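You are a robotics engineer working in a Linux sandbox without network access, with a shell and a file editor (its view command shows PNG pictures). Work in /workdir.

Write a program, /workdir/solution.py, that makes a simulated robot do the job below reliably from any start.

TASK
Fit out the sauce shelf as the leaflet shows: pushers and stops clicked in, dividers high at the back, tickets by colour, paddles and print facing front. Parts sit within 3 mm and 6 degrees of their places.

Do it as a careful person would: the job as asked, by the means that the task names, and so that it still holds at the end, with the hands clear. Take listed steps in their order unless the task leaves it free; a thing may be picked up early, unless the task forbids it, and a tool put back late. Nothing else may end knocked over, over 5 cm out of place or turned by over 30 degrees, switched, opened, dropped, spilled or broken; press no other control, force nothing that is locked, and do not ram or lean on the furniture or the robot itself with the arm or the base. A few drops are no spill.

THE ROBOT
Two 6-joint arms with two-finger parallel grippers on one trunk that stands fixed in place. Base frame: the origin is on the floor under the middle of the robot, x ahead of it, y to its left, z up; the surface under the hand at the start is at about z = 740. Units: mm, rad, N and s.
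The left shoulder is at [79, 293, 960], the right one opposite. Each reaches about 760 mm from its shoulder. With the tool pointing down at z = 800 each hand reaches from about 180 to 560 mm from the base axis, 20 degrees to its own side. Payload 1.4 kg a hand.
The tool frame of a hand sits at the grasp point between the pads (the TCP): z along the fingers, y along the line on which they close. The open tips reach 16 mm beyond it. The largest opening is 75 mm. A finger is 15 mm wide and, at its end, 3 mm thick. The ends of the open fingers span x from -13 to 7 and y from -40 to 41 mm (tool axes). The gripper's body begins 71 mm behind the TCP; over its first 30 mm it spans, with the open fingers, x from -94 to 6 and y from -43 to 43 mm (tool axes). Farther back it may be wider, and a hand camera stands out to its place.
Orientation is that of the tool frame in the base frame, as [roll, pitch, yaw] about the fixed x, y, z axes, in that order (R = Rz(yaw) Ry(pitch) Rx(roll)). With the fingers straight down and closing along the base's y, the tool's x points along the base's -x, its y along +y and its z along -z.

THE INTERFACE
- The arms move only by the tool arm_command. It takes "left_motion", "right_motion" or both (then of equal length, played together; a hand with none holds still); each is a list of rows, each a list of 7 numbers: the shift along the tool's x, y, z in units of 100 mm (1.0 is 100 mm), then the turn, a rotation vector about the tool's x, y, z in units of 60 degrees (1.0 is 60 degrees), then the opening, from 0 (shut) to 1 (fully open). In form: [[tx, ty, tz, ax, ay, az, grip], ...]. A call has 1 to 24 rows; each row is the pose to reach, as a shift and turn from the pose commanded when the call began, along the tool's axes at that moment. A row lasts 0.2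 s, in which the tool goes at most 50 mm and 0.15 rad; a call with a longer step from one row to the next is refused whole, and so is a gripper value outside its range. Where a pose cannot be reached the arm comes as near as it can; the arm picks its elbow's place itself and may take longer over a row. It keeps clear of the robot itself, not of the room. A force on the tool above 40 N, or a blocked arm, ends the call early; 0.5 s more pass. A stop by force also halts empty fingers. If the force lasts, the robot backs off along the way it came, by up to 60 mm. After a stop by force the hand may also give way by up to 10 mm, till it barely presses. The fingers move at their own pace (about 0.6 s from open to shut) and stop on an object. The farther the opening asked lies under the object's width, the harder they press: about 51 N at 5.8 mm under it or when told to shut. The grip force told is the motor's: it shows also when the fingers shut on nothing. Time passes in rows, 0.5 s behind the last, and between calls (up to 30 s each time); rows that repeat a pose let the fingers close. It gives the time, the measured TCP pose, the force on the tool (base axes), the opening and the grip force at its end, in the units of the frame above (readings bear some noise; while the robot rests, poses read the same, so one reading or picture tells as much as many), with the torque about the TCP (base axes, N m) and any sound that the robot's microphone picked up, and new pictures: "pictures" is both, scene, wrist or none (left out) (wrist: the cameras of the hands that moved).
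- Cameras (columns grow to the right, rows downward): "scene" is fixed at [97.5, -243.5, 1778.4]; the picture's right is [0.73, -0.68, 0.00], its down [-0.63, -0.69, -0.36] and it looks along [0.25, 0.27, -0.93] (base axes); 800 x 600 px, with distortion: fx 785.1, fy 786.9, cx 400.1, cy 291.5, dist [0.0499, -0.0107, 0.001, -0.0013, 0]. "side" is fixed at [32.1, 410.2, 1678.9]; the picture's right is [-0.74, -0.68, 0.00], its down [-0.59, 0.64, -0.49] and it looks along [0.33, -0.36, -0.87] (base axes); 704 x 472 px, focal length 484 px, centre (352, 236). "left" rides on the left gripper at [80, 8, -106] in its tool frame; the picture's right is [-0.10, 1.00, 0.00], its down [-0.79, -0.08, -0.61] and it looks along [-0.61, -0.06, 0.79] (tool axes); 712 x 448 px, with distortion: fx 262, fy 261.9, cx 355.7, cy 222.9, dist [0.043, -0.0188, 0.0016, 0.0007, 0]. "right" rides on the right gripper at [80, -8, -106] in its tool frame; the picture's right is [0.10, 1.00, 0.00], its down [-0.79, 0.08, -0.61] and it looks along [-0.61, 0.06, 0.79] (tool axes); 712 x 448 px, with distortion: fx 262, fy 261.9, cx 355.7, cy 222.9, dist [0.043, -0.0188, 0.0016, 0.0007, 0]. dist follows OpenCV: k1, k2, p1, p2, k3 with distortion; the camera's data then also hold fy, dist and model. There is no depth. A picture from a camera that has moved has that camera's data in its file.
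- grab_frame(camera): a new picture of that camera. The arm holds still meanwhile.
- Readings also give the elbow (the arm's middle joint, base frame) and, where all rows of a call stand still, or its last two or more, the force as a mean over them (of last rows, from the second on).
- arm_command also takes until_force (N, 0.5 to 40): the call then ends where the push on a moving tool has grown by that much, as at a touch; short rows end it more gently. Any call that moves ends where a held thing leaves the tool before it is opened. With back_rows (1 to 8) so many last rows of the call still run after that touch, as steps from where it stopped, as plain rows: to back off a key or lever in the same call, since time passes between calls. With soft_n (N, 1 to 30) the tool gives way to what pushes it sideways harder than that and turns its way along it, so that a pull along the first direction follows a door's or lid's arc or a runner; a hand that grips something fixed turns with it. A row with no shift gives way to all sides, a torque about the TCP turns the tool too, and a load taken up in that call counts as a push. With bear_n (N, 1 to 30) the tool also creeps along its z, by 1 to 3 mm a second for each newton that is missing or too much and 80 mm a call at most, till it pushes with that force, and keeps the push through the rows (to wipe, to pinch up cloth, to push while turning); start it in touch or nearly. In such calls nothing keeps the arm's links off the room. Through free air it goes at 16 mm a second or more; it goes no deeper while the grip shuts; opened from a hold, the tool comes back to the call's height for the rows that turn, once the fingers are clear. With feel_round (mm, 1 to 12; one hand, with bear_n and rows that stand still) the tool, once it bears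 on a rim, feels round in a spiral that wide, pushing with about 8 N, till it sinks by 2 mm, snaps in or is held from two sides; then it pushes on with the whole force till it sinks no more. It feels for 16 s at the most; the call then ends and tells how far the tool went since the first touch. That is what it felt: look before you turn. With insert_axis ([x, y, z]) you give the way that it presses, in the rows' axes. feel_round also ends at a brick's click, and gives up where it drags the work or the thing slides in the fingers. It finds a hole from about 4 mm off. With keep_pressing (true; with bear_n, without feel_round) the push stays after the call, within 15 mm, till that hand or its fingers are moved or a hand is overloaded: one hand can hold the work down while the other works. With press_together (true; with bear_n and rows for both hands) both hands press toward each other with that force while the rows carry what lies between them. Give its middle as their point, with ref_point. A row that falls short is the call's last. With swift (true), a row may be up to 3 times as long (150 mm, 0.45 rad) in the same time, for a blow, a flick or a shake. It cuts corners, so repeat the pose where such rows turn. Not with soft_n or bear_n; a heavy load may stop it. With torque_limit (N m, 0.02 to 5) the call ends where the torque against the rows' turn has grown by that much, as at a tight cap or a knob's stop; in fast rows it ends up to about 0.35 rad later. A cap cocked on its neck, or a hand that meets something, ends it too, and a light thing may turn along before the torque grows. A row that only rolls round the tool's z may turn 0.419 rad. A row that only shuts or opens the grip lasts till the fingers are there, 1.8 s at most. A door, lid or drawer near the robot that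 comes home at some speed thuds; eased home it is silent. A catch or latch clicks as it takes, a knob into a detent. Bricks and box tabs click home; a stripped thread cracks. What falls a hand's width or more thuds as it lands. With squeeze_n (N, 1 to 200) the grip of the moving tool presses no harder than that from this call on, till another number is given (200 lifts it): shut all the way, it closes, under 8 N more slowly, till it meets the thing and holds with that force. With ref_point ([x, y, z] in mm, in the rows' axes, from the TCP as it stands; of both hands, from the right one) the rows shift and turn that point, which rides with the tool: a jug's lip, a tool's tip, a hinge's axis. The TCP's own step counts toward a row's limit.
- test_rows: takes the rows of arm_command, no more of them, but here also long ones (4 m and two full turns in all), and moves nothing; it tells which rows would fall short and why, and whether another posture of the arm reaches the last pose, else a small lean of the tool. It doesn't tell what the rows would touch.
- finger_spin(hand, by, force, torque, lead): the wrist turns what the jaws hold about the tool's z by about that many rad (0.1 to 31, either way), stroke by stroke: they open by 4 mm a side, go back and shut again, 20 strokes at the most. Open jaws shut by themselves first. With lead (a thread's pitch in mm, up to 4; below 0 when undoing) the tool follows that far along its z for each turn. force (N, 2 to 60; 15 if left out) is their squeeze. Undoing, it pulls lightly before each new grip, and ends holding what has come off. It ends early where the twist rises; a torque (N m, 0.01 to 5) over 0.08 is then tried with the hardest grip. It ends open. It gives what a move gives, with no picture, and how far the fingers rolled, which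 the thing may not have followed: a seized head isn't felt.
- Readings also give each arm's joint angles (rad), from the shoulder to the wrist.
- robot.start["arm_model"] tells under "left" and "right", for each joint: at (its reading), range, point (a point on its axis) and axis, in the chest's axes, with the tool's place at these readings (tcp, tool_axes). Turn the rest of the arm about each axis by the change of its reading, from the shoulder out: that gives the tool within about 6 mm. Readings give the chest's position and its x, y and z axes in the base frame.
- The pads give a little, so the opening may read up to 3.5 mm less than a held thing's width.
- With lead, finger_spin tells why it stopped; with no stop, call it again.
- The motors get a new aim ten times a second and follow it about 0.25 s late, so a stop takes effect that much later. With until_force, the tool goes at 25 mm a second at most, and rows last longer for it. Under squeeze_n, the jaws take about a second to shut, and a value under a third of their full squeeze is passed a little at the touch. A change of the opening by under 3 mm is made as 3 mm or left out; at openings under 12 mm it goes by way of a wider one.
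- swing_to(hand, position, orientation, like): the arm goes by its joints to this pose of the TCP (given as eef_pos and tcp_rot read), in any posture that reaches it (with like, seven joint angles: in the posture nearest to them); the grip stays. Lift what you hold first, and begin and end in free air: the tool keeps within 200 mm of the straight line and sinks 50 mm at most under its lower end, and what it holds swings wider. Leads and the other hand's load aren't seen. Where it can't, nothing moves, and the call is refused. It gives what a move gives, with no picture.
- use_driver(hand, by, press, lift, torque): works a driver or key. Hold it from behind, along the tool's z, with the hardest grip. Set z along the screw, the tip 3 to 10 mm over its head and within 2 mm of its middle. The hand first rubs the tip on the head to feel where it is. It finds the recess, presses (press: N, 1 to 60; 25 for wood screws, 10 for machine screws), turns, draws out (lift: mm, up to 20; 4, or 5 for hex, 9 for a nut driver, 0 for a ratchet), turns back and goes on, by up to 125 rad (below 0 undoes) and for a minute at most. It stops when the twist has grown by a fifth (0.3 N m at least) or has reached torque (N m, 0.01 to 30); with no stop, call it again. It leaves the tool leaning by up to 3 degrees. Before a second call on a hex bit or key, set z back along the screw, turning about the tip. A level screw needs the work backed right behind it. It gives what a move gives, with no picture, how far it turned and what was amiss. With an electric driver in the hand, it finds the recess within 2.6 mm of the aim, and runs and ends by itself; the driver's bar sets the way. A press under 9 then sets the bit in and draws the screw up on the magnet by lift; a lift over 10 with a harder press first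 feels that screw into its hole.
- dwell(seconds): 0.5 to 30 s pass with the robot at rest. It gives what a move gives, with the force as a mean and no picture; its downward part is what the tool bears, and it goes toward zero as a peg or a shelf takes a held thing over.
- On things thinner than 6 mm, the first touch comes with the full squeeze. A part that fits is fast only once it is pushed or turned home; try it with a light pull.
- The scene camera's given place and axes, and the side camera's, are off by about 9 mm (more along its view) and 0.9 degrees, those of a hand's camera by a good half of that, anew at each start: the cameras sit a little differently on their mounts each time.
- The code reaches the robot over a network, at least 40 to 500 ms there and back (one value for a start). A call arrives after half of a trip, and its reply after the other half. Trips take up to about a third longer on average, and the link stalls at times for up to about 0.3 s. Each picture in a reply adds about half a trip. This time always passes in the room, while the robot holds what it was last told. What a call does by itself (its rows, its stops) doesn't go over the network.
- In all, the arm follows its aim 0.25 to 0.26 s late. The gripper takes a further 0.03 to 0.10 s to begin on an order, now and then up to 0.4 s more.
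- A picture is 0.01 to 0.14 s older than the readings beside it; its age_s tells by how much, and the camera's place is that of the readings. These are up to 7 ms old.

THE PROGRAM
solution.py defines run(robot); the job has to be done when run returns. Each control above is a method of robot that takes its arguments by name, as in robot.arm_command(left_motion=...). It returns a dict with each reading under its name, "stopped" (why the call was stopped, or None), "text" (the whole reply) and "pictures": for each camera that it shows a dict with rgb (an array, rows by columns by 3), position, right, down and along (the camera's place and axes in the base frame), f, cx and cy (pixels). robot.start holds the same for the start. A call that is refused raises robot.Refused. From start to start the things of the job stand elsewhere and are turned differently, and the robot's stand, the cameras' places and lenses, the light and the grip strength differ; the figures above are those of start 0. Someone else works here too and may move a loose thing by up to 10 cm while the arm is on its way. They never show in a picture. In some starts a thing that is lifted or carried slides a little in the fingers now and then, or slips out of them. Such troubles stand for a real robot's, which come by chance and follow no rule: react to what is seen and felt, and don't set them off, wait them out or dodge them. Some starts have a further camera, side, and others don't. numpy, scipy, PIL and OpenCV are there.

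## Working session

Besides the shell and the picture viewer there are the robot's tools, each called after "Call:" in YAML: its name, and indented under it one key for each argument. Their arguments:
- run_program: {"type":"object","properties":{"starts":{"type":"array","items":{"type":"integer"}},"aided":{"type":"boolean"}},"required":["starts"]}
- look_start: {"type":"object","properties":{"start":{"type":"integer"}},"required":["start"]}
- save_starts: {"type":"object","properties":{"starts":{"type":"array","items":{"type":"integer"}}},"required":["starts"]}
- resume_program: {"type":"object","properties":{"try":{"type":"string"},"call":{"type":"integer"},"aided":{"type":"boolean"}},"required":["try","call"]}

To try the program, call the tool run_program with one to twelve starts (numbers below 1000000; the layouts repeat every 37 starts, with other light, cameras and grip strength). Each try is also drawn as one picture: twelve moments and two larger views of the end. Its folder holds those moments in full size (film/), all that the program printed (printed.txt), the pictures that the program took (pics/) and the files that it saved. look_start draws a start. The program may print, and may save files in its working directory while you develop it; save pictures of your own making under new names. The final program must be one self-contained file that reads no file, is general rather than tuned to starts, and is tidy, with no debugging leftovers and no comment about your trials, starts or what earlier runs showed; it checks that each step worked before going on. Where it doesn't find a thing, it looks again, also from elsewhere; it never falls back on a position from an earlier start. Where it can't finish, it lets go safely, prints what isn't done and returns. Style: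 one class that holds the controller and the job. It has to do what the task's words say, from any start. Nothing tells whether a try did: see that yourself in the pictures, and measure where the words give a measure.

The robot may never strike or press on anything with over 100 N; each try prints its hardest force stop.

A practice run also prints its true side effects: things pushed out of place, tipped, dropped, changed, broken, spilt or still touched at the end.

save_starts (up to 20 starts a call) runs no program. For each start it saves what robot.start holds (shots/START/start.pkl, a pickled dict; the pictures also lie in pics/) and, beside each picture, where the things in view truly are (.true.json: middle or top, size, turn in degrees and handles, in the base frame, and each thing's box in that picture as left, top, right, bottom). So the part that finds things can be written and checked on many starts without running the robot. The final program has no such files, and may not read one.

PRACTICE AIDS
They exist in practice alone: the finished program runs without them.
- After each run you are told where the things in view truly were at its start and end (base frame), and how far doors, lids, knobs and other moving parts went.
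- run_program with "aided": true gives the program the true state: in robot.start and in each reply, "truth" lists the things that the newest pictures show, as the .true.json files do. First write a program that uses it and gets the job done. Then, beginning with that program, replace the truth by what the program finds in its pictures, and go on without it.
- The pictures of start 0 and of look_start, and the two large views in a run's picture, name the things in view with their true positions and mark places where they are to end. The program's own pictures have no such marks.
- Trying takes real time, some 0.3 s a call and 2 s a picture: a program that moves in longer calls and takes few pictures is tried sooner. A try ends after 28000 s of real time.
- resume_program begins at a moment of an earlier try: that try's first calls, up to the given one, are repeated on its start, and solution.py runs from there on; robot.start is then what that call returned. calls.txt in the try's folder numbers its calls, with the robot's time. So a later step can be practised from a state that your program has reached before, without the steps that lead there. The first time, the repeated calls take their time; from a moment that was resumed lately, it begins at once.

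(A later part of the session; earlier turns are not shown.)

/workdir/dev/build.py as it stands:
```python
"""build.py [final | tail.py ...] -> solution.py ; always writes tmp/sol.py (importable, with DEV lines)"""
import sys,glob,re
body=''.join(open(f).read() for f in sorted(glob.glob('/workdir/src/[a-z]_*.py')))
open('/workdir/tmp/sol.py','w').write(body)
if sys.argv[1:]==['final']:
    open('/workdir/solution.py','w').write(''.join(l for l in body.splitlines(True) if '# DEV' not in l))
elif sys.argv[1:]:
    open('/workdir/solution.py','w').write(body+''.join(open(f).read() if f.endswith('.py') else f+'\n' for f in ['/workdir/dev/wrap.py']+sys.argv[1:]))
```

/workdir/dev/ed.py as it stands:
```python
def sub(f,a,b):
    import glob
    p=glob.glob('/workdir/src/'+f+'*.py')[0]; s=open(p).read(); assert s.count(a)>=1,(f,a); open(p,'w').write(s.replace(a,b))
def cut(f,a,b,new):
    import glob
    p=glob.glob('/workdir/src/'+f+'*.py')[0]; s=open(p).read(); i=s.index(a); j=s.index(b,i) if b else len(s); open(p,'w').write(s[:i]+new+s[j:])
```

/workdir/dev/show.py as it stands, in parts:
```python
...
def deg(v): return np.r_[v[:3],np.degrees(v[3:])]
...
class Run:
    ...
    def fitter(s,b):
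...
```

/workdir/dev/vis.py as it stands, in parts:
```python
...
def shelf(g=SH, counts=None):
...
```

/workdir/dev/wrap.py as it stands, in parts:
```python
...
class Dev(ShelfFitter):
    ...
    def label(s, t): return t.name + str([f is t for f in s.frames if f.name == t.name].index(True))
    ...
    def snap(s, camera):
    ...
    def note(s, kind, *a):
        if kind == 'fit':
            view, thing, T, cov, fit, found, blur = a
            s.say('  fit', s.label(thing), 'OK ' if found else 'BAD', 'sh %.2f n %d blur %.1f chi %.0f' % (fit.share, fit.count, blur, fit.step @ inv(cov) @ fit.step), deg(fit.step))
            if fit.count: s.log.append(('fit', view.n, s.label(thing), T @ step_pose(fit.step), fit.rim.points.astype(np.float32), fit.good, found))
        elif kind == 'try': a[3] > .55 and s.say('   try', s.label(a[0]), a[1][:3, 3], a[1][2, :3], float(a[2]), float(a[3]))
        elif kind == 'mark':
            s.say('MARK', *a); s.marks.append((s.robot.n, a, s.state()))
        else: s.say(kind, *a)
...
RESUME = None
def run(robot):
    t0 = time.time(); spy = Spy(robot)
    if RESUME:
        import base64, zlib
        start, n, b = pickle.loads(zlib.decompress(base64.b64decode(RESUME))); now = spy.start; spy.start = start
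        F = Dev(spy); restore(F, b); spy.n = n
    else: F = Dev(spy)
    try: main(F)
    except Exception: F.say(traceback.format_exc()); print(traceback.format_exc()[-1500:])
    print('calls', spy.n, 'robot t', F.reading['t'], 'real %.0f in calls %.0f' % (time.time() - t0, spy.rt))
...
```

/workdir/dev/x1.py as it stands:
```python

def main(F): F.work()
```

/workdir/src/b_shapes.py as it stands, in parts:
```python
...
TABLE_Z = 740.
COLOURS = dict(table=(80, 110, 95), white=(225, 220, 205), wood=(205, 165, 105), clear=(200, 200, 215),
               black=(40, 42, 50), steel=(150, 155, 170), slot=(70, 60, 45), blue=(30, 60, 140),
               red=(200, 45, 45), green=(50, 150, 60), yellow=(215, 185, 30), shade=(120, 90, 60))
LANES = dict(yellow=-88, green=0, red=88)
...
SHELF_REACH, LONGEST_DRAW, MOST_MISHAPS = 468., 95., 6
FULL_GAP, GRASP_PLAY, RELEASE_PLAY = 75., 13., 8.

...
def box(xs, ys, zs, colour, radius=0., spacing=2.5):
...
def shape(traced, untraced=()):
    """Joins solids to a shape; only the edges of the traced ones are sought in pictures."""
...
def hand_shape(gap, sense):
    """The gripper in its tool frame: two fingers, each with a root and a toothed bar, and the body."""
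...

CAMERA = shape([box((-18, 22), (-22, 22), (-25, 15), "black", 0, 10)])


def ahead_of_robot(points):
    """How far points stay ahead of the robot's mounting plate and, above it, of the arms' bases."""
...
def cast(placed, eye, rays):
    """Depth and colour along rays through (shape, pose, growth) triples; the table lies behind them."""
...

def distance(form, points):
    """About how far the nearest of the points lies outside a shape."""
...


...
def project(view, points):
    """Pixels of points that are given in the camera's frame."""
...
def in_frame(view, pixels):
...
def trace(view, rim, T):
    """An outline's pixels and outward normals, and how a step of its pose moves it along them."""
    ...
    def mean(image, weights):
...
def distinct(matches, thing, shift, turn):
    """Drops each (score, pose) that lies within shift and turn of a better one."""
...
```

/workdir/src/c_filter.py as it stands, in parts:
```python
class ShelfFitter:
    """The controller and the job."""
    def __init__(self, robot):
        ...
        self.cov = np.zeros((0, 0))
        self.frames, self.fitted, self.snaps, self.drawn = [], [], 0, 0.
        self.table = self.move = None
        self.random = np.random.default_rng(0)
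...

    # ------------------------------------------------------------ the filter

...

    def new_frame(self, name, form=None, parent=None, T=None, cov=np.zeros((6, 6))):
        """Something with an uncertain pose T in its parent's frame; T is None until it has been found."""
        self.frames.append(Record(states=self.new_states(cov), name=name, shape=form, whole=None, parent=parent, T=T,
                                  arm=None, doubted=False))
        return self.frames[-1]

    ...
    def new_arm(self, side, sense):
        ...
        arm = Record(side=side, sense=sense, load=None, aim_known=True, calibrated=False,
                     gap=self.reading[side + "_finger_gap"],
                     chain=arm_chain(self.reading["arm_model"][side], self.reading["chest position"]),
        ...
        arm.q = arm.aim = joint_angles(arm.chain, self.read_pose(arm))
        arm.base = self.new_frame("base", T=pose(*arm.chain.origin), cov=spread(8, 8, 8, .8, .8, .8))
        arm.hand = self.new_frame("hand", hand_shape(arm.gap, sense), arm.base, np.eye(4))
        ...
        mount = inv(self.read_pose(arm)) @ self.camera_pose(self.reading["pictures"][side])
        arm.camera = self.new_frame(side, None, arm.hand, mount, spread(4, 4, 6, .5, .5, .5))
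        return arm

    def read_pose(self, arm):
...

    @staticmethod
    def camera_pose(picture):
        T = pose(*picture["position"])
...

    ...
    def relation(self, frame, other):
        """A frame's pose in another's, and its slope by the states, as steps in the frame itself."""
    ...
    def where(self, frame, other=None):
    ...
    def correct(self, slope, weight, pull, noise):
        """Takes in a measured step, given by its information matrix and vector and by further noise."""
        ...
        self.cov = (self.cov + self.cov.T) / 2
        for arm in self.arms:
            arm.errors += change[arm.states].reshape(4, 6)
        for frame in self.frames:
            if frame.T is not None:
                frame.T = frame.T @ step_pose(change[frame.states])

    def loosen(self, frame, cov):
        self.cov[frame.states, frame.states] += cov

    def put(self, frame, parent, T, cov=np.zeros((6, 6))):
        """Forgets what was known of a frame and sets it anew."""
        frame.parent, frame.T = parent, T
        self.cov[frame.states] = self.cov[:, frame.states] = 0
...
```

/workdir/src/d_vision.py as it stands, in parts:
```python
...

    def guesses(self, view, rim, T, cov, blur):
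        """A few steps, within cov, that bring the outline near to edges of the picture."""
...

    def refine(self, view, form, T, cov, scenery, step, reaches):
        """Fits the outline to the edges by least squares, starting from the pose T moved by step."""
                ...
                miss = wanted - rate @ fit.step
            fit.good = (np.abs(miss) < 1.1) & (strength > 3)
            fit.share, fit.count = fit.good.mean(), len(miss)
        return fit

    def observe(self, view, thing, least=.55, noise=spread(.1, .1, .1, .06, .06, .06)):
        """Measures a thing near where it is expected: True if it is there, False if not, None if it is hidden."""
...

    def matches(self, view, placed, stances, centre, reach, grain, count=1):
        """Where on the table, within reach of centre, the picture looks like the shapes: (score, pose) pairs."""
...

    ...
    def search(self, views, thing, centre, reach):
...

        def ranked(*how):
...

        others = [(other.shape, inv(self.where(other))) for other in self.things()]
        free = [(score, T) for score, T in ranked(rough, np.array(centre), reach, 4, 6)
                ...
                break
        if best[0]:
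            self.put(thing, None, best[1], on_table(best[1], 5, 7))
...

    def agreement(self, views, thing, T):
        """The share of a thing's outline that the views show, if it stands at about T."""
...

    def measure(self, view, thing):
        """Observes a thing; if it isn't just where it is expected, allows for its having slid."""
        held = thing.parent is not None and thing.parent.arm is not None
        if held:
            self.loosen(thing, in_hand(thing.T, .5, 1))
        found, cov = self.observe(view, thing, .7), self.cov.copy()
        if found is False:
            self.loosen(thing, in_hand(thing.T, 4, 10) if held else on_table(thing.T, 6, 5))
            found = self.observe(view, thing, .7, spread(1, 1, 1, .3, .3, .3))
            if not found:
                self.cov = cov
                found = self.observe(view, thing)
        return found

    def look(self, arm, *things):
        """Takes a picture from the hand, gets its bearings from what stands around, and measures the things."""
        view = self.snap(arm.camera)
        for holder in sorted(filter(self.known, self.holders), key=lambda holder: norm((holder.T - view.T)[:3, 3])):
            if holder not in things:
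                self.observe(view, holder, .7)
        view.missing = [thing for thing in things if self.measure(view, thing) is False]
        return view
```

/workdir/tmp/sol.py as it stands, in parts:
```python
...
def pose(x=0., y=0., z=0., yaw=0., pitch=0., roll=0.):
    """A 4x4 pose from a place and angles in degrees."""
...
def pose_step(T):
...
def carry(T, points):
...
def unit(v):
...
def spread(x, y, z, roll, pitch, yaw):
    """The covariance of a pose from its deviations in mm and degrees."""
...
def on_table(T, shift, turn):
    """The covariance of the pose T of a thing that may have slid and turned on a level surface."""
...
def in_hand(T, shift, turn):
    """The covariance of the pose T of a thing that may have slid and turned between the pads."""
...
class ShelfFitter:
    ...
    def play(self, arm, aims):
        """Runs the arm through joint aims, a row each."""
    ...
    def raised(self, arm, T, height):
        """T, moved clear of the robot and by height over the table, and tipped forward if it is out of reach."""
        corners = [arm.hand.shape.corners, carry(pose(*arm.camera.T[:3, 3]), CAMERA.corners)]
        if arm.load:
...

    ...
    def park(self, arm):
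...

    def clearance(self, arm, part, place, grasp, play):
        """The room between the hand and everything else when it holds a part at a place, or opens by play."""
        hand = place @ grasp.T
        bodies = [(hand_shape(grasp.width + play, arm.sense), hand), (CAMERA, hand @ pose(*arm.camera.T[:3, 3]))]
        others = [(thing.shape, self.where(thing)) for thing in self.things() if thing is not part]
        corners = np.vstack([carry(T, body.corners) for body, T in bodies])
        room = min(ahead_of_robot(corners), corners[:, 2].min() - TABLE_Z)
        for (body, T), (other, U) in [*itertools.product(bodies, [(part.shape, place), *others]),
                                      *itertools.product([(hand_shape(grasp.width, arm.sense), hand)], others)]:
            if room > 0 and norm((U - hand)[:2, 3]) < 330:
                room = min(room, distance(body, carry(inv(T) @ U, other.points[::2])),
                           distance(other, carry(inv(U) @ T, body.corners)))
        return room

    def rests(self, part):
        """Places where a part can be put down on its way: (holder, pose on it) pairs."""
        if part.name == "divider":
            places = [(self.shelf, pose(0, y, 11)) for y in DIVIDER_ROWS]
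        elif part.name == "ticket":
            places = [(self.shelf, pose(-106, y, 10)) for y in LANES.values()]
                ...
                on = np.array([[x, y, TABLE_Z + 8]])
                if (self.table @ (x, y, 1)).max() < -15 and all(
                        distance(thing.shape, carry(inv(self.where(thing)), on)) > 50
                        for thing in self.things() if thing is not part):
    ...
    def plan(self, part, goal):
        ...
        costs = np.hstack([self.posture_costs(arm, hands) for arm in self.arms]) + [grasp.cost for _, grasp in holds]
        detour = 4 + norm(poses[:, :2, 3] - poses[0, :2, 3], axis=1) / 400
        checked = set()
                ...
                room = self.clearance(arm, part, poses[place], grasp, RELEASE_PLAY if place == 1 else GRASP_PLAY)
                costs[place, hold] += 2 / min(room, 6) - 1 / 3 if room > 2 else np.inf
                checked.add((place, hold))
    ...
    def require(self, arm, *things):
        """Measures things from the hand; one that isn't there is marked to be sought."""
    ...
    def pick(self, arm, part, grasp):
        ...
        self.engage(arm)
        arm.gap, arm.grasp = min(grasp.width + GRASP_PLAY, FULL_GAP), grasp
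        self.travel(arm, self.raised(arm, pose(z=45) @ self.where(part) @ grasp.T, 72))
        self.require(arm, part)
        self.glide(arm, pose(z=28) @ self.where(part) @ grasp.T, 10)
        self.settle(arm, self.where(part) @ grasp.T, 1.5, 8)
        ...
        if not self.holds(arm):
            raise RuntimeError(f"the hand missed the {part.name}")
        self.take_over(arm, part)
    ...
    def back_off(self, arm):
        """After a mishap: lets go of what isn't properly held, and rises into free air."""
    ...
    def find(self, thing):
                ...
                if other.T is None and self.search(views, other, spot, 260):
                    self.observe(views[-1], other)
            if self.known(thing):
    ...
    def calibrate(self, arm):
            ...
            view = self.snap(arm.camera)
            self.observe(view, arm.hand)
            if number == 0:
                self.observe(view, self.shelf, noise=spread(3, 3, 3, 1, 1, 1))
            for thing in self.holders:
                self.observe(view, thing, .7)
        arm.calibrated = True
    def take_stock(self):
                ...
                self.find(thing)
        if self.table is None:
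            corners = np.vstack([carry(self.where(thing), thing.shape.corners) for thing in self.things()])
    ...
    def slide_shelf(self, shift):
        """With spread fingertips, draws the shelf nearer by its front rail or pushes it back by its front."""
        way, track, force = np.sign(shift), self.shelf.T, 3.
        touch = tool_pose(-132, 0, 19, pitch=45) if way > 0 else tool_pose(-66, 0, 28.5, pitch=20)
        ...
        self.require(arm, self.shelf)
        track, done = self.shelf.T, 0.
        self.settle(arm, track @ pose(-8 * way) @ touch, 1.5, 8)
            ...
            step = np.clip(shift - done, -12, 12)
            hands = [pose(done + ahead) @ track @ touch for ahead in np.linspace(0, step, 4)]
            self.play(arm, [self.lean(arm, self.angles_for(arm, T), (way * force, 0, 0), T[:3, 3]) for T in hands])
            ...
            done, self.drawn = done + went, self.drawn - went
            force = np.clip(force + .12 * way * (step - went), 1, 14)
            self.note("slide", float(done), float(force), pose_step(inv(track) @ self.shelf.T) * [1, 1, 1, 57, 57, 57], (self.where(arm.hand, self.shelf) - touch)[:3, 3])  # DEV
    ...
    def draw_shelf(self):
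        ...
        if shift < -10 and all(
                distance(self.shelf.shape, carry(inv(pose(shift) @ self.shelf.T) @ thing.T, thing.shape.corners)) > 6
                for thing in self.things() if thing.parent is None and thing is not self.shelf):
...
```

View /workdir/tmp/a.png

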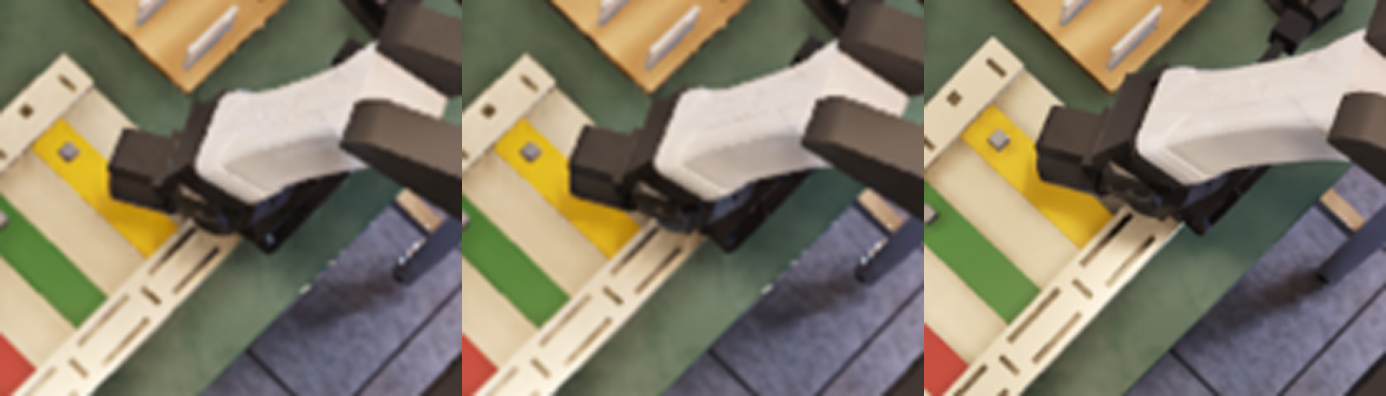

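```bash
cd /workdir && export OMP_NUM_THREADS=1 && cat > tmp/v5.py <<'E'
import sys; sys.path[:0]=['/workdir/dev']
from show import *
for r in sys.argv[1:]:
    R=Run(r); F=R.fitter(R.marks[-1][2]); F0=ShelfFitter(Record(start=R.start)); print(r, 'shelf',deg(pose_step(F.shelf.T))[3:],F.shelf.T[:3,3],'chest',R.start['chest position'])
    for a,a0 in zip(F.arms,F0.arms):
        print('  ',a.side,'origin',a.chain.origin,'base',deg(pose_step(inv(a0.base.T)@a.base.T)),'off',a.errors[0]*1000,'cam',deg(pose_step(inv(a0.camera.T)@a.camera.T)))
    for k in F.cameras: print('  ',k,deg(pose_step(inv(F0.cameras[k].T)@F.cameras[k].T)))
E
python tmp/v5.py 024 025_start29 025_start4 025_start8
```

```text
024 shelf [ 0.05 -0.07 -0.15] [402.72  69.07 739.87] chest [0.1, -0.1, 960.1]
   left origin [ 60.1 299.9 960.1] base [-3.52  7.61 -1.4   0.1  -1.23 -0.03] off [-0.68  3.53  6.28  9.01 -6.76 26.24] cam [ 0.43 -0.45  7.44  0.05  0.58  0.16]
   right origin [  60.1 -300.1  960.1] base [-12.56  11.4   -0.58   0.08  -0.9    0.26] off [  9.11   8.35  -8.38 -14.82  41.62   1.87] cam [ 1.65  1.34 -0.74  0.56  0.23 -0.03]
   scene [-0.48 -7.39 -8.08 -0.48 -0.01 -0.16]
   side [ 0.  0.  0.  0. -0. -0.]
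025_start29 shelf [-0.02  0.   -0.66] [469.66   5.21 740.03] chest [-0.1, -0.2, 960.1]
   left origin [ 59.9 299.8 960.1] base [-4.61  3.03 -1.26  0.2  -0.75 -0.07] off [ -2.54   1.24  -1.23 -11.16  37.24  49.56] cam [-0.86 -1.49 -6.54  0.31 -0.09 -0.38]
   right origin [  59.9 -300.2  960.1] base [ 3.72  3.76 -6.29 -0.58 -0.92 -0.01] off [ -0.35  -1.91  -5.15  64.93  36.36 -19.8 ] cam [-2.2  -0.93  5.78 -0.21 -0.21  0.07]
   scene [ 2.42 -2.73  0.14 -0.2  -0.1  -0.17]
   side [-0.  0.  0.  0.  0. -0.]
025_start4 shelf [ 0.02 -0.03  2.44] [468.47 -14.13 740.  ] chest [0.0, 0.0, 960.0]
   left origin [ 60. 300. 960.] base [-12.69  17.43  -1.12  -0.1   -0.85   0.47] off [ 16.78  -6.4    5.43 -18.68  23.89   3.23] cam [ 2.07 -1.49  3.93  0.39  0.81  0.05]
   right origin [  60. -300.  960.] base [-8.95 13.63  0.66 -0.03 -1.06  0.6 ] off [ 21.37   8.2   -3.06 -53.99  15.42  -9.19] cam [-3.25 -3.78  3.75  0.08 -0.9  -0.32]
   scene [-11.67  14.    -4.64   1.06   0.79  -1.37]
   side [-0.  0.  0.  0.  0. -0.]
025_start8 shelf [-0.03  0.03  0.97] [401.78 -71.84 740.08] chest [-0.1, 0.1, 959.9]
   left origin [ 59.9 300.1 959.9] base [-10.37  13.3   -3.87  -0.44  -1.36   0.21] off [ 7.49  0.87  6.25  2.48 15.62 88.53] cam [ 0.37  4.33  2.79 -0.19  0.31  0.52]
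   right origin [  59.9 -299.9  959.9] base [ 4.42 17.21 -1.72  0.42 -0.87  0.77] off [ 27.37  -0.87   2.56  35.06  70.81 -45.48] cam [ 0.92  0.39 -3.21 -0.93  0.45  0.47]
   scene [ -6.96   7.32 -12.93   0.44   0.59  -0.28]
   side [-0. -0.  0. -0.  0.  0.]
```

```bash
cd /workdir && export OMP_NUM_THREADS=1 && python - <<'E'
import sys; sys.path.insert(0,'dev')
from ed import *
# 1, 8
sub('c_','gap=self.reading[side + "_finger_gap"],','gap=FULL_GAP,')
sub('c_','cov=spread(8, 8, 8, .8, .8, .8))','cov=spread(4, 4, 6, .6, .6, .1))')
sub('c_','''        arm.camera = self.new_frame(side, None, arm.hand, mount, spread(4, 4, 6, .5, .5, .5))
''','''        arm.camera = self.new_frame(side, None, arm.hand, mount, spread(4, 4, 6, .5, .5, .5))
        arm.housing = box(*mount[:3, 3:] + [(-18, 22), (-22, 22), (-25, 15)], "black")
''')
sub('c_','arm=None, doubted=False))','arm=None, doubted=False, shunned=[]))')
sub('b_','''CAMERA = shape([box((-18, 22), (-22, 22), (-25, 15), "black", 0, 10)])


''','')
cut('b_','def distance(','# -------','''def distance(solids, points):
    """About how far the nearest of the points lies outside the solids."""
    return min((points @ body.planes[:, :3].T + body.planes[:, 3]).max(1).min() for body in solids)


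''')
sub('e_','corners = [arm.hand.shape.corners, carry(pose(*arm.camera.T[:3, 3]), CAMERA.corners)]','corners = [arm.hand.shape.corners, arm.housing.corners]')
cut('f_','    def clearance(','    def rests(','''    def clearance(self, arm, part, place, grasp, play):
        """The room to spare round the hand when it holds a part at a place, and when it opens by play."""
        hand, room = place @ grasp.T, np.inf
        others = [(thing.shape, inv(hand) @ self.where(thing), 1.) for thing in self.things()
                  if thing is not part and norm((self.where(thing) - hand)[:2, 3]) < 360]
        shut, opened = hand_shape(grasp.width, arm.sense), hand_shape(grasp.width + play, arm.sense)
        everything = [(part.shape, inv(grasp.T), 0.), *others]
        for solids, margin, things in (([*opened.untraced, arm.housing], BODY_MARGIN, everything),
                                       (opened.traced, 0, everything), (shut.traced, 0, others),
                                       (shut.untraced, BODY_MARGIN, others)):
            corners = np.vstack([body.corners for body in solids])
            room = min(room, ahead_of_robot(carry(hand, corners)), carry(hand, corners)[:, 2].min() - TABLE_Z - margin)
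            for form, T, share in things:
                if room > 0:
                    room = min(room, distance(solids, carry(T, form.points[::2])) - margin * share,
                               distance(form.solids, carry(inv(T), corners)) - margin * share)
        return room

''')
sub('f_','distance(thing.shape, carry','distance(thing.shape.solids, carry')
sub('h_','distance(self.shelf.shape, carry','distance(self.shelf.shape.solids, carry')
sub('b_','FULL_GAP, GRASP_PLAY, RELEASE_PLAY = 75., 13., 8.','FULL_GAP, GRASP_PLAY, RELEASE_PLAY, BODY_MARGIN = 75., 13., 8., 8.')
# 6
sub('f_','''        detour = 4''','''        for arm, shunned in part.shunned:
            costs += [3 * (other is arm and norm(pose_step(inv(shunned.T) @ grasp.T) * [1, 1, 1, 60, 60, 60]) < 20)
                      for other, grasp in holds]
        detour = 4''')
sub('g_','''        arm.gap, arm.grasp = min(grasp.width + GRASP_PLAY, FULL_GAP), grasp
''','''        arm.gap, arm.grasp = min(grasp.width + GRASP_PLAY, FULL_GAP), grasp
''')
sub('g_','''        self.require(arm, part)
        self.note("grasp"''','''        self.look(arm, part)
        self.note("grasp"''')
sub('g_','''            raise RuntimeError(f"the hand missed the {part.name}")''','''            part.shunned.append((arm, grasp))
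            self.note("gap", self.reading[arm.side + "_finger_gap"])  # DEV
            raise RuntimeError(f"the hand missed the {part.name}")''')
# 2
cut('d_','        others = [(other.shape, inv','        if best[0]:','''        def free(T):
            return all(distance(other.shape.solids, carry(inv(self.where(other)) @ T, [thing.shape.middle])) > 12
                       for other in self.things())

        best = 0, None
        spots = [(score, T) for score, T in ranked(rough, np.array(centre), reach, 4, 6) if free(T)]
        for _, guess in distinct(spots, thing, 35, 4)[:5]:
            for score, T in distinct(ranked(fine, carry(guess, thing.shape.middle)[:2], 24, grain), thing, 35, .35):
                share = self.agreement(views, thing, T) if score > .4 and free(T) else 0
                self.note("try", thing, T, score, share)  # DEV
                if share > .7 and share + score / 2 > best[0]:
                    best = share + score / 2, T
            if best[0] > 1.15:
                break
''')
# 4
cut('d_','''    @staticmethod
    def outline''','    def guesses','''    def outline(self, view, form, T, scenery):
        """The points of a shape's outline that the camera should see, and the change of colour at each."""
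        eye = inv(T)[:3, 3]
        rays, pixels = unit(form.points - eye), project(view, carry(T, form.points))
        on = np.flatnonzero((np.einsum("nfi,ni->nf", form.faces, rays).prod(1) < 0) & in_frame(view, pixels))
        on = on[np.unique(np.c_[form.line[on], pixels[on] // 1.5], axis=0, return_index=True)[1]]
        faces, radius = form.faces[on], form.radius[on]
        outward = unit(np.cross(form.along[on], rays[on]))
        outward *= np.sign((outward * faces.sum(1)).sum(1, keepdims=True))
        points = form.points[on] + radius * (outward - faces.sum(1) / (1 + faces.prod(1).sum(1, keepdims=True)))
        pixel = norm(points - eye, axis=1, keepdims=True) / view.focal[0]
        depth, _ = cast([(form, T, -.15)] + [(*other, 1.5) for other in scenery], np.zeros(3),
                        carry(T, form.points[on]))
        beside = carry(T, form.points[on] + 2 * pixel * outward)
        beyond, behind = cast([(form, T, 0)] + [(*other, 0) for other in scenery], np.zeros(3), beside)
        beside = beside @ view.T[:3, :3].T
        ground = view.T[:3, 3] + beside * (view.T[2, 3] - TABLE_Z) / np.maximum(-beside[:, 2:], 1e-3)
        unknown = np.isinf(beyond) & (self.off_table(ground) > 55)
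        behind[unknown] = COLOURS["room"]
        own = np.array([body.colour for body in form.solids])[form.owner[on]]
        faint = norm(own - behind, axis=1) < 45
        contrast = unit(np.where(faint[:, None], 1, own - behind))
        seen = (depth >= 1) & (~faint | (own == COLOURS["clear"]).all(1))
        return Record(points=points[seen], along=form.along[on][seen], outward=outward[seen],
                      faces=faces[seen], owner=form.owner[on][seen],  # DEV
                      line=form.line[on][seen], contrast=contrast[seen], faint=faint[seen],
                      say=np.where(faint | unknown, .35, 1)[seen])

    def off_table(self, points):
        """How far points lie outside the part of the table on which the things stood at first."""
        return (points[:, :2] @ self.table[:, :2].T + self.table[:, 2]).max(1)

''')
sub('b_','shade=(120, 90, 60))','shade=(120, 90, 60),\n               room=(190, 190, 190))')
sub('c_','self.table = self.move = None','self.table, self.move = np.zeros((1, 3)), None')
sub('h_','if self.table is None:','if not self.table.any():')
sub('f_','(self.table @ (x, y, 1)).max() < -15','self.off_table(on)[0] < -15')
sub('d_','''            fit.good = (np.abs(miss) < 1.1) & (strength > 3)
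            fit.share, fit.count = fit.good.mean(), len(miss)''','''            fit.good = (np.abs(miss) < np.maximum(1.1, .4 * norm(rate[:, :3], axis=1))) & (strength > 3)
            fit.share, fit.count = np.average(fit.good, weights=fit.rim.say), len(miss)''')
cut('d_','    def observe(','    def matches(','''    def best_fit(self, view, thing, noise=spread(.1, .1, .1, .06, .06, .06)):
        """Fits a thing near where it is expected; None if too little of it is in view."""
        T, slope = self.relation(thing, view.camera)
        form, cov, scenery = thing.whole or thing.shape, slope @ self.cov @ slope.T + noise, self.scenery(view, thing)
        rim = self.outline(view, form, T, scenery)
        if len(rim.points) < 25:
            return None
        rate = trace(view, rim, T)[2]
        blur = np.sqrt(np.median(((rate @ cov) * rate).sum(1)))
        steps = self.guesses(view, rim, T, cov, blur) if blur > 2 else [np.zeros(6)]
        fits = [self.refine(view, form, T, cov, scenery, step, (6, 4, 3, 2.5)) for step in steps]
        for fit in fits:
            fit.slope, fit.noise = slope, noise
            fit.share *= min(2 * fit.count / len(rim.points), 1) * (fit.step @ inv(cov) @ fit.step < 60)
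        self.note("fit", view, thing, T, cov, max(fits, key=lambda fit: fit.share), blur)  # DEV
        return max(fits, key=lambda fit: fit.share)

    def accept(self, view, fit, least=.7):
        """Takes a fit into the filter if the picture bears out that share of its outline."""
        if fit is None or fit.share < least:
            return False
        self.correct(fit.slope, fit.weight, fit.pull, fit.noise)
        view.T = self.where(view.camera)
        view.hands = [(arm.hand.shape, self.where(arm.hand, view.camera)) for arm in self.arms]
        return True

    def observe(self, view, thing, least=.7):
        return self.accept(view, self.best_fit(view, thing), least)

''')
cut('d_','    def measure(',None,'''    def measure(self, view, thing):
        """Observes a thing that may have slid a little: True if it is there, False if not, None if it is hidden."""
        held = thing.parent is not None and thing.parent.arm is not None
        if held:
            self.loosen(thing, in_hand(thing.T, .5, 1))
        fit, cov = self.best_fit(view, thing), self.cov.copy()
        if fit and fit.share < .75:
            self.loosen(thing, in_hand(thing.T, 4, 10) if held else on_table(thing.T, 6, 5))
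            if self.accept(view, self.best_fit(view, thing, spread(1, 1, 1, .3, .3, .3)), max(.7, fit.share + .15)):
                self.note("SLID", self.label(thing))  # DEV
                return True
            self.cov = cov
        return fit and self.accept(view, fit, .5)

    def look(self, arm, *things):
        """Takes a picture from the hand, gets its bearings from what stands around, and measures the things."""
        view = self.snap(arm.camera)
        for holder in sorted(filter(self.known, self.holders), key=lambda holder: norm((holder.T - view.T)[:3, 3])):
            if holder not in things:
                self.observe(view, holder)
        view.missing = [thing for thing in things if self.measure(view, thing) is False]
        return view

''')
sub('h_','''                self.observe(view, thing)
                self.loosen''','''                self.observe(view, thing, .55)
                self.loosen''')
sub('h_','self.observe(views[-1], other)','self.observe(views[-1], other, .55)')
sub('h_','''            self.observe(view, arm.hand)
            if number == 0:
                self.observe(view, self.shelf, noise=spread(3, 3, 3, 1, 1, 1))
            for thing in self.holders:
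                self.observe(view, thing, .7)''','''            self.observe(view, arm.hand, .55)
            if number == 0:
                self.accept(view, self.best_fit(view, self.shelf, spread(3, 3, 3, 1, 1, 1)), .55)
            for thing in self.holders:
                self.observe(view, thing)''')
# 7
sub('h_','track, done = self.shelf.T, 0.','track, done, trim = self.shelf.T, 0., np.zeros(2)')
sub('h_','hands = [pose(done + ahead) @ track @ touch','hands = [pose(done + ahead, *trim) @ track @ touch')
sub('h_','''            force = np.clip(force + .12''','''            trim = np.clip(trim - .6 * (self.where(arm.hand) - track @ touch)[1:3, 3], -12, 12)
            force = np.clip(force + .12''')
sub('h_','way, track, force = np.sign(shift), self.shelf.T, 3.','way, track, force = np.sign(shift), self.shelf.T, 4.')
# 9
cut('h_','''        for arm in self.arms:
            self.park(arm)
        if len(self.fitted) < len(steps):''','def run(','''        for arm in self.arms:
            try:
                if shaken:
                    self.back_off(arm)
                self.park(arm)
            except (RuntimeError, self.robot.Refused) as mishap:
                print("Not parked:", mishap)
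        if len(self.fitted) < len(steps):
            print("Not fitted:", ", ".join(parts[0].name for parts, _ in steps[len(self.fitted):]))


''')
s=open('dev/wrap.py').read()
s=s.replace("view, thing, T, cov, fit, found, blur = a","view, thing, T, cov, fit, blur = a; found = fit.share >= .7")
open('dev/wrap.py','w').write(s)
E
grep -n "CAMERA" src/*.py; python dev/build.py dev/x1.py; cat tmp/u4.py
```

```text
import sys,pickle,time; sys.path[:0]=['tmp','dev']
from show import *
from summ import truth
for i in map(int,sys.argv[1:]):
    s=pickle.load(open(f'shots/{i}/start.pkl','rb')); TT=truth(i); t0=time.time()
    c=np.array([t for t in TT if 'header' in t['name']][0]['centre'][:2])+[10,-393]
    F=ShelfFitter(Record(start=s)); F.shelf.T=pose(*c,740); F.small_rack.T=pose(*(c+(55,-295)),740); F.long_rack.T=pose(*(c+(-10,305)),740)
    for p,t in zip(F.pushers,[t for t in TT if t['name']=='pusher']): p.T=pusher_T(t)
    F.table=ConvexHull(np.vstack([carry(F.where(t),t.shape.corners)[:,:2] for t in F.things()])).equations
    o=[]
    for parts,goal in F.steps():
        if F.shelf.T[0,3]>478: F.shelf.T[0,3]=472; o.append('DRAW')
        for _ in range(5):
            M=[m for m in (F.plan(p,goal) for p in parts if p not in F.fitted and F.known(p)) if m]
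            if not M: o.append('FAIL'); break
            m=min(M,key=lambda m:m.cost); H=F.where(m.part)@m.grasp.T; F.put(m.part,m.holder,m.T)
            o.append('%s%s%d%s%s'%(m.part.name[0].upper(),m.arm.side[0],round(np.degrees(np.arctan2(-H[2,0],-H[2,2]))),'*' if m.grasp.cost else '','' if m.final else '>'))
            if m.final: F.fitted.append(m.part); break
    print(i,c,*o,'%.1fs'%(time.time()-t0),flush=True)
```

```bash
cd /workdir && export OMP_NUM_THREADS=1 && (python tmp/u4.py $(seq 0 2 36) > tmp/e.txt 2>&1 & python tmp/u4.py $(seq 1 2 35) > tmp/o.txt 2>&1; wait); cat tmp/e.txt tmp/o.txt | cut -c1-190
```

```text
0 [410.  60.] Pl15 Pr0> Pl15 Pr45> Pr15 Sr23 Sr15 Sr15 Dl23 Dl15 Dl15 FAIL Tr15 Tr15 Tr15 Hl23 5.2s
2 [460. 110.] Pl15 Pr38* Pr7> Pl15 Sl38 Sr23 Sr23 Dl23 Dl15 Dl15 FAIL Tr45 Tr23 Tr15 Hl45 3.4s
4 [510. -40.] DRAW Pr30* Pr8> Pr45> Pr15 Pr15> Pr45> Pr15 Sr15 Sr23 Sr23 Dl45* Dl30 Dl23 FAIL Tr23 Tr30 Tr15 Hl60 6.7s
6 [410.  10.] Pr23* Pr-7> Pr15 Pr-7> Pr15 Sr15 Sr15 Sr15 Dl30 Dl15 Dl15 FAIL Tr15 Tr15 Tr15 Hl30 4.6s
8 [410. -90.] Pr15 Pr0 Pr-7 Sr15 Sr15 Sr15 Dr30 Dl30 Dl15 FAIL Tr15 Tr15 Tr15 Hl45 3.2s
10 [560.  10.] DRAW Pr38* Pr23* Pr15 Sr23 Sr23 Sr38 Dl38 Dl23 Dl23 FAIL Tr23 Tr38 Tr15 Hl60 2.5s
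12 [560.  10.] DRAW Pr38* Pr23* Pr15> Pr45> Pr15 Sr23 Sr23 Sr38 Dl38 Dl23 Dl23 FAIL Tr23 Tr38 Tr15 Hl60 4.3s
14 [460. -40.] Pr23* Pr15 Pr15 Sr15 Sr15 Sr23 Dr52 Dl30 Dl23 FAIL Tr15 Tr23 Tr15 Hl60 2.8s
16 [560. -40.] DRAW Pr30* Pr15 Pr15> Pr45> Pr15 Sr23 Sr23 Sr38 Dl45* Dl30 Dl23 FAIL Tr23 Tr38 Tr15 Hl60 4.9s
18 [410.  60.] Pr38* Pr-37> Pl15 Pr45> Pr15 Sr23 Sr15 Sr15 Dl23 Dl15 Dl15 FAIL Tr15 Tr15 Tr15 Hl23 6.0s
20 [460.  60.] Pl15 Pr30* Pr8> Pr45> Pr15 Sr30 Sr15 Sr23 Dl30 Dl15 Dl15 FAIL Tr23 Tr23 Tr15 Hl45 4.9s
22 [460. -40.] Pr30* Pr15 Pr15 Sr15 Sr15 Sr23 Dr52 Dl30 Dl23 FAIL Tr15 Tr23 Tr15 Hl60 3.5s
24 [460.  60.] Pl15 Pl23* Pr45> Pr15 Sr30 Sr23 Sr23 Dl30 Dl15 Dl15 FAIL Tr23 Tr23 Tr15 Hl45 3.5s
26 [510. -40.] DRAW Pr30* Pr15 Pr15 Sr15 Sr23 Sr30 Dl45* Dl30 Dl23 FAIL Tr23 Tr30 Tr15 Hl60 2.9s
28 [460. -40.] Pr23* Pr15> Pr52> Pr15 Pr15> Pr45> Pr15 Sr15 Sr15 Sr23 Dr52 Dl30 Dl23 FAIL Tr15 Tr23 Tr15 Hl60 10.3s
30 [460.  60.] Pl23* Pr7> Pl15 Pr45> Pr15 Sr30 Sr23 Sr23 Dl30 Dl23 Dl15 FAIL Tr23 Tr23 Tr15 Hl45 4.2s
32 [510.  10.] DRAW Pr38* Pr23* Pr15 Sr23 Sr23 Sr30 Dl38 Dl23 Dl23 FAIL Tr23 Tr23 Tr15 Hl60 3.1s
34 [460. -90.] Pr23* Pr45> Pr15 Pr15> Pr45> Pr15 Sr15 Sr15 Sr15 Dr38 Dl45 Dl23 FAIL Tr15 Tr23 Tr15 Hl68 8.1s
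36 [510. -40.] DRAW Pr30* Pr45> Pr15 Pr15> Pr52> Pr15 Sr15 Sr23 Sr23 Dl45* Dl30 Dl23 FAIL Tr23 Tr30 Tr15 Hl60 10.3s
1 [510.  60.] DRAW Pr15> Pl15 Pr30* Pr15> Pr-37> Pl30* Sr30 Sr23 Sr30 Dl30 Dl23 Dl15 FAIL Tr30 Tr23 Tr15 Hl52 7.2s
3 [510.  60.] DRAW Pr52* Pr30* Pr15> Pr-37> Pl30* Sr30 Sr23 Sr30 Dl30 Dl23 Dl15 FAIL Tr30 Tr23 Tr15 Hl52 5.6s
5 [560.  10.] DRAW Pl38* Pr23* Pr15 Sr23 Sr23 Sr38 Dl38 Dl23 Dl23 FAIL Tr23 Tr38 Tr15 Hl60 2.3s
7 [510.  60.] DRAW Pl30* Pr30* Pr-37> Pl30* Sr30 Sr23 Sr30 Dl30 Dl23 Dl15 FAIL Tr30 Tr23 Tr15 Hl52 4.0s
9 [410.  60.] Pl15 Pr7> Pl15 Pr-37> Pl15 Sr23 Sr15 Sr15 Dl23 Dl15 Dl15 FAIL Tr15 Tr15 Tr15 Hl23 4.9s
11 [560. -90.] DRAW Pr23* Pr15 Pr15 Sr23 Sr23 Sr38 Dr52* Dl45 Dl23 FAIL Tr30 Tr38 Tr15 Hl68 2.8s
13 [460. 110.] Pl15 Pr15> Pr-37> Pl15 Pr15> Pr-37> Pl15 Sl38 Sr23 Sr23 Dl23 Dl15 Dl15 FAIL Tr45 Tr23 Tr15 Hl45 6.7s
15 [460. -40.] Pr30* Pr15 Pr45> Pr15 Sr15 Sr15 Sr23 Dr52 Dl30 Dl23 FAIL Tr15 Tr23 Tr15 Hl60 3.8s
17 [460. -90.] Pr23* Pr15 Pr15 Sr15 Sr15 Sr15 Dr38 Dl45 Dl23 FAIL Tr15 Tr23 Tr15 Hl68 3.3s
19 [510.  60.] DRAW Pl23* Pr30* Pr-38> Pl30* Sr30 Sr23 Sr30 Dl30 Dl23 Dl15 FAIL Tr30 Tr23 Tr15 Hl52 4.3s
21 [510.  60.] DRAW Pr15> Pl15 Pr30* Pr15> Pr-37> Pl30* Sr30 Sr23 Sr30 Dl30 Dl23 Dl15 FAIL Tr30 Tr23 Tr15 Hl52 8.8s
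23 [460. -40.] Pr30* Pr15 Pr15 Sr15 Sr15 Sr23 Dr52 Dl30 Dl23 FAIL Tr15 Tr23 Tr15 Hl60 3.9s
25 [460. -90.] Pr23* Pr45> Pr15 Pr45> Pr15 Sr15 Sr15 Sr15 Dr38 Dl45 Dl23 FAIL Tr15 Tr23 Tr15 Hl68 4.7s
27 [460.  10.] Pr38* Pr15> Pl15 Pr15> Pr52> Pr15 Sr23 Sr15 Sr23 Dl38 Dl23 Dl15 FAIL Tr15 Tr23 Tr15 Hl52 9.4s
29 [560.  10.] DRAW Pr15> Pr52> Pl15 Pr45> Pr23* Pr45> Pr15 Sr23 Sr23 Sr38 Dl38 Dl23 Dl23 FAIL Tr23 Tr38 Tr15 Hl60 7.8s
31 [510. -40.] DRAW Pr30* Pr15 Pr-37> Pr7 Sr15 Sr23 Sr23 Dl45* Dl30 Dl23 FAIL Tr23 Tr30 Tr15 Hl60 4.5s
33 [510. -40.] DRAW Pr30* Pr45> Pr15 Pr8> Pr45> Pr15 Sr15 Sr23 Sr23 Dl45* Dl30 Dl23 FAIL Tr23 Tr30 Tr15 Hl60 7.6s
35 [510.  60.] DRAW Pl45* Pr30* Pr23* Sr30 Sr23 Sr30 Dl30 Dl23 Dl15 FAIL Tr30 Tr23 Tr15 Hl52 3.3s
```

```bash
cd /workdir && export OMP_NUM_THREADS=1 && python - <<'E'
import sys; sys.path.insert(0,'dev')
from ed import *
cut('f_','    def clearance(','    def rests(','''    def clearance(self, arm, part, place, grasp, play):
        """The room round the hand when it holds a part at a place or opens by play; its body's counts half."""
        hand, room = place @ grasp.T, np.inf
        shut, opened = hand_shape(grasp.width, arm.sense), hand_shape(grasp.width + play, arm.sense)
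        if separation([*opened.solids, arm.housing], part.shape, inv(grasp.T)) < 3:
            return 0.
        others = [(thing.shape, inv(hand) @ self.where(thing)) for thing in self.things()
                  if thing is not part and norm((self.where(thing) - hand)[:2, 3]) < 360]
        for solids, share in (([*opened.untraced, *shut.untraced, arm.housing], .5), (opened.traced + shut.traced, 1)):
            corners = carry(hand, np.vstack([body.corners for body in solids]))
            room = min(room, ahead_of_robot(corners), share * (corners[:, 2].min() - TABLE_Z))
            for other in others:
                if room > 0:
                    room = min(room, share * separation(solids, *other))
        return room

''')
sub('b_','''for body in solids)


# ---------------------------------------------------------------- pictures''','''for body in solids)


def separation(solids, form, T):
    """About how far a shape at the pose T is from the solids."""
    return min(distance(solids, carry(T, form.points[::2])),
               distance(form.solids, carry(inv(T), np.vstack([body.corners for body in solids]))))


# ---------------------------------------------------------------- pictures''')
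sub('b_','FULL_GAP, GRASP_PLAY, RELEASE_PLAY, BODY_MARGIN = 75., 13., 8., 8.','FULL_GAP, GRASP_PLAY, RELEASE_PLAY = 75., 13., 8.')
sub('f_','2 / min(room, 6) - 1 / 3 if room > 2 else np.inf','(6 / min(room, 6)) ** 2 - 1 if room > 2 else np.inf')
E
python dev/build.py dev/x1.py;  (python tmp/u4.py 0 2 4 8 28 34 36 > tmp/e.txt 2>&1 & python tmp/u4.py 1 11 13 25 27 29 31 > tmp/o.txt 2>&1; wait); cat tmp/e.txt tmp/o.txt | cut -c1-190
```

```text
0 [410.  60.] Pl15 Pr0> Pl15 Pr45> Pr15 Sr23 Sr15 Sr15 Dl23 Dl15 Dl15 Dl15* Tr15 Tr15 Tr15 Hl23 3.7s
2 [460. 110.] Pl7 Pr38* Pr15> Pl15 Sl38 Sr23 Sr23 Dl23 Dl15 Dl15 Dl15* Tr45 Tr23 Tr23 Hl45 2.6s
4 [510. -40.] DRAW Pr30* Pr8> Pr45> Pr15 Pr15> Pr45> Pr15 Sr15 Sr23 Sr23 Dl45* Dl30 Dl23 Dl15* Tr23 Tr30 Tr23 Hl60* 4.9s
8 [410. -90.] Pr15 Pr0 Pr-7 Sr15 Sr15 Sr15 Dr30 Dl30 Dl15 Dl15* Tr15 Tr15 Tr15 Hl45 3.3s
28 [460. -40.] Pr23* Pr15> Pr45> Pr15 Pr-37> Pr7 Sr15 Sr15 Sr23 Dr52 Dl30 Dl23 Dl15* Tr23 Tr23 Tr23 Hl52* 6.5s
34 [460. -90.] Pr23* Pr45> Pr15 Pr15> Pr45> Pr15 Sr15 Sr15 Sr15 Dr38 Dl45 Dl23 Dl15* Tr23 Tr23 Tr23 Hl60* 4.6s
36 [510. -40.] DRAW Pr30* Pr45> Pr15 Pr-37> Pr15 Sr15 Sr23 Sr23 Dl45* Dl30 Dl23 Dl15* Tr23 Tr30 Tr23 Hl60* 4.6s
1 [510.  60.] DRAW Pr15> Pl15 Pr30* Pr15> Pr-37> Pl30* Sr30 Sr23 Sr30 Dl30 Dl23 Dl15 Dl15* Tr30 Tr30 Tr23 Hl52 6.6s
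11 [560. -90.] DRAW Pr23* Pr15 Pr15 Sr23 Sr23 Sr38 Dr52* Dl45 Dl23 Dl15* Tr30 Tr38 Tr23 Hl60* 2.5s
13 [460. 110.] Pl15 Pr45> Pl15 Pr15> Pr-37> Pl15 Sl38 Sr23 Sr23 Dl23 Dl15 Dl15 Dl15* Tr45 Tr23 Tr23 Hl45 4.5s
25 [460. -90.] Pr15* Pr45> Pr15 Pr45> Pr15 Sr15 Sr15 Sr15 Dr38 Dl45 Dl23 Dl15* Tr23 Tr23 Tr23 Hl60* 3.6s
27 [460.  10.] Pr38* Pr15> Pl15 Pr-37> Pr15 Sr23 Sr15 Sr23 Dl38 Dl23 Dl15 Dl15* Tr23 Tr23 Tr23 Hl52 4.3s
29 [560.  10.] DRAW Pr45> Pl15 Pr-37> Pl23* Pr45> Pr15 Sr23 Sr23 Sr38 Dl38 Dl23 Dl23 Dl15* Tr30 Tr38 Tr23 Hl52* 3.8s
31 [510. -40.] DRAW Pr30* Pr15 Pr-37> Pr15 Sr15 Sr23 Sr23 Dl45* Dl30 Dl23 Dl15* Tr23 Tr30 Tr23 Hl60* 3.9s
```

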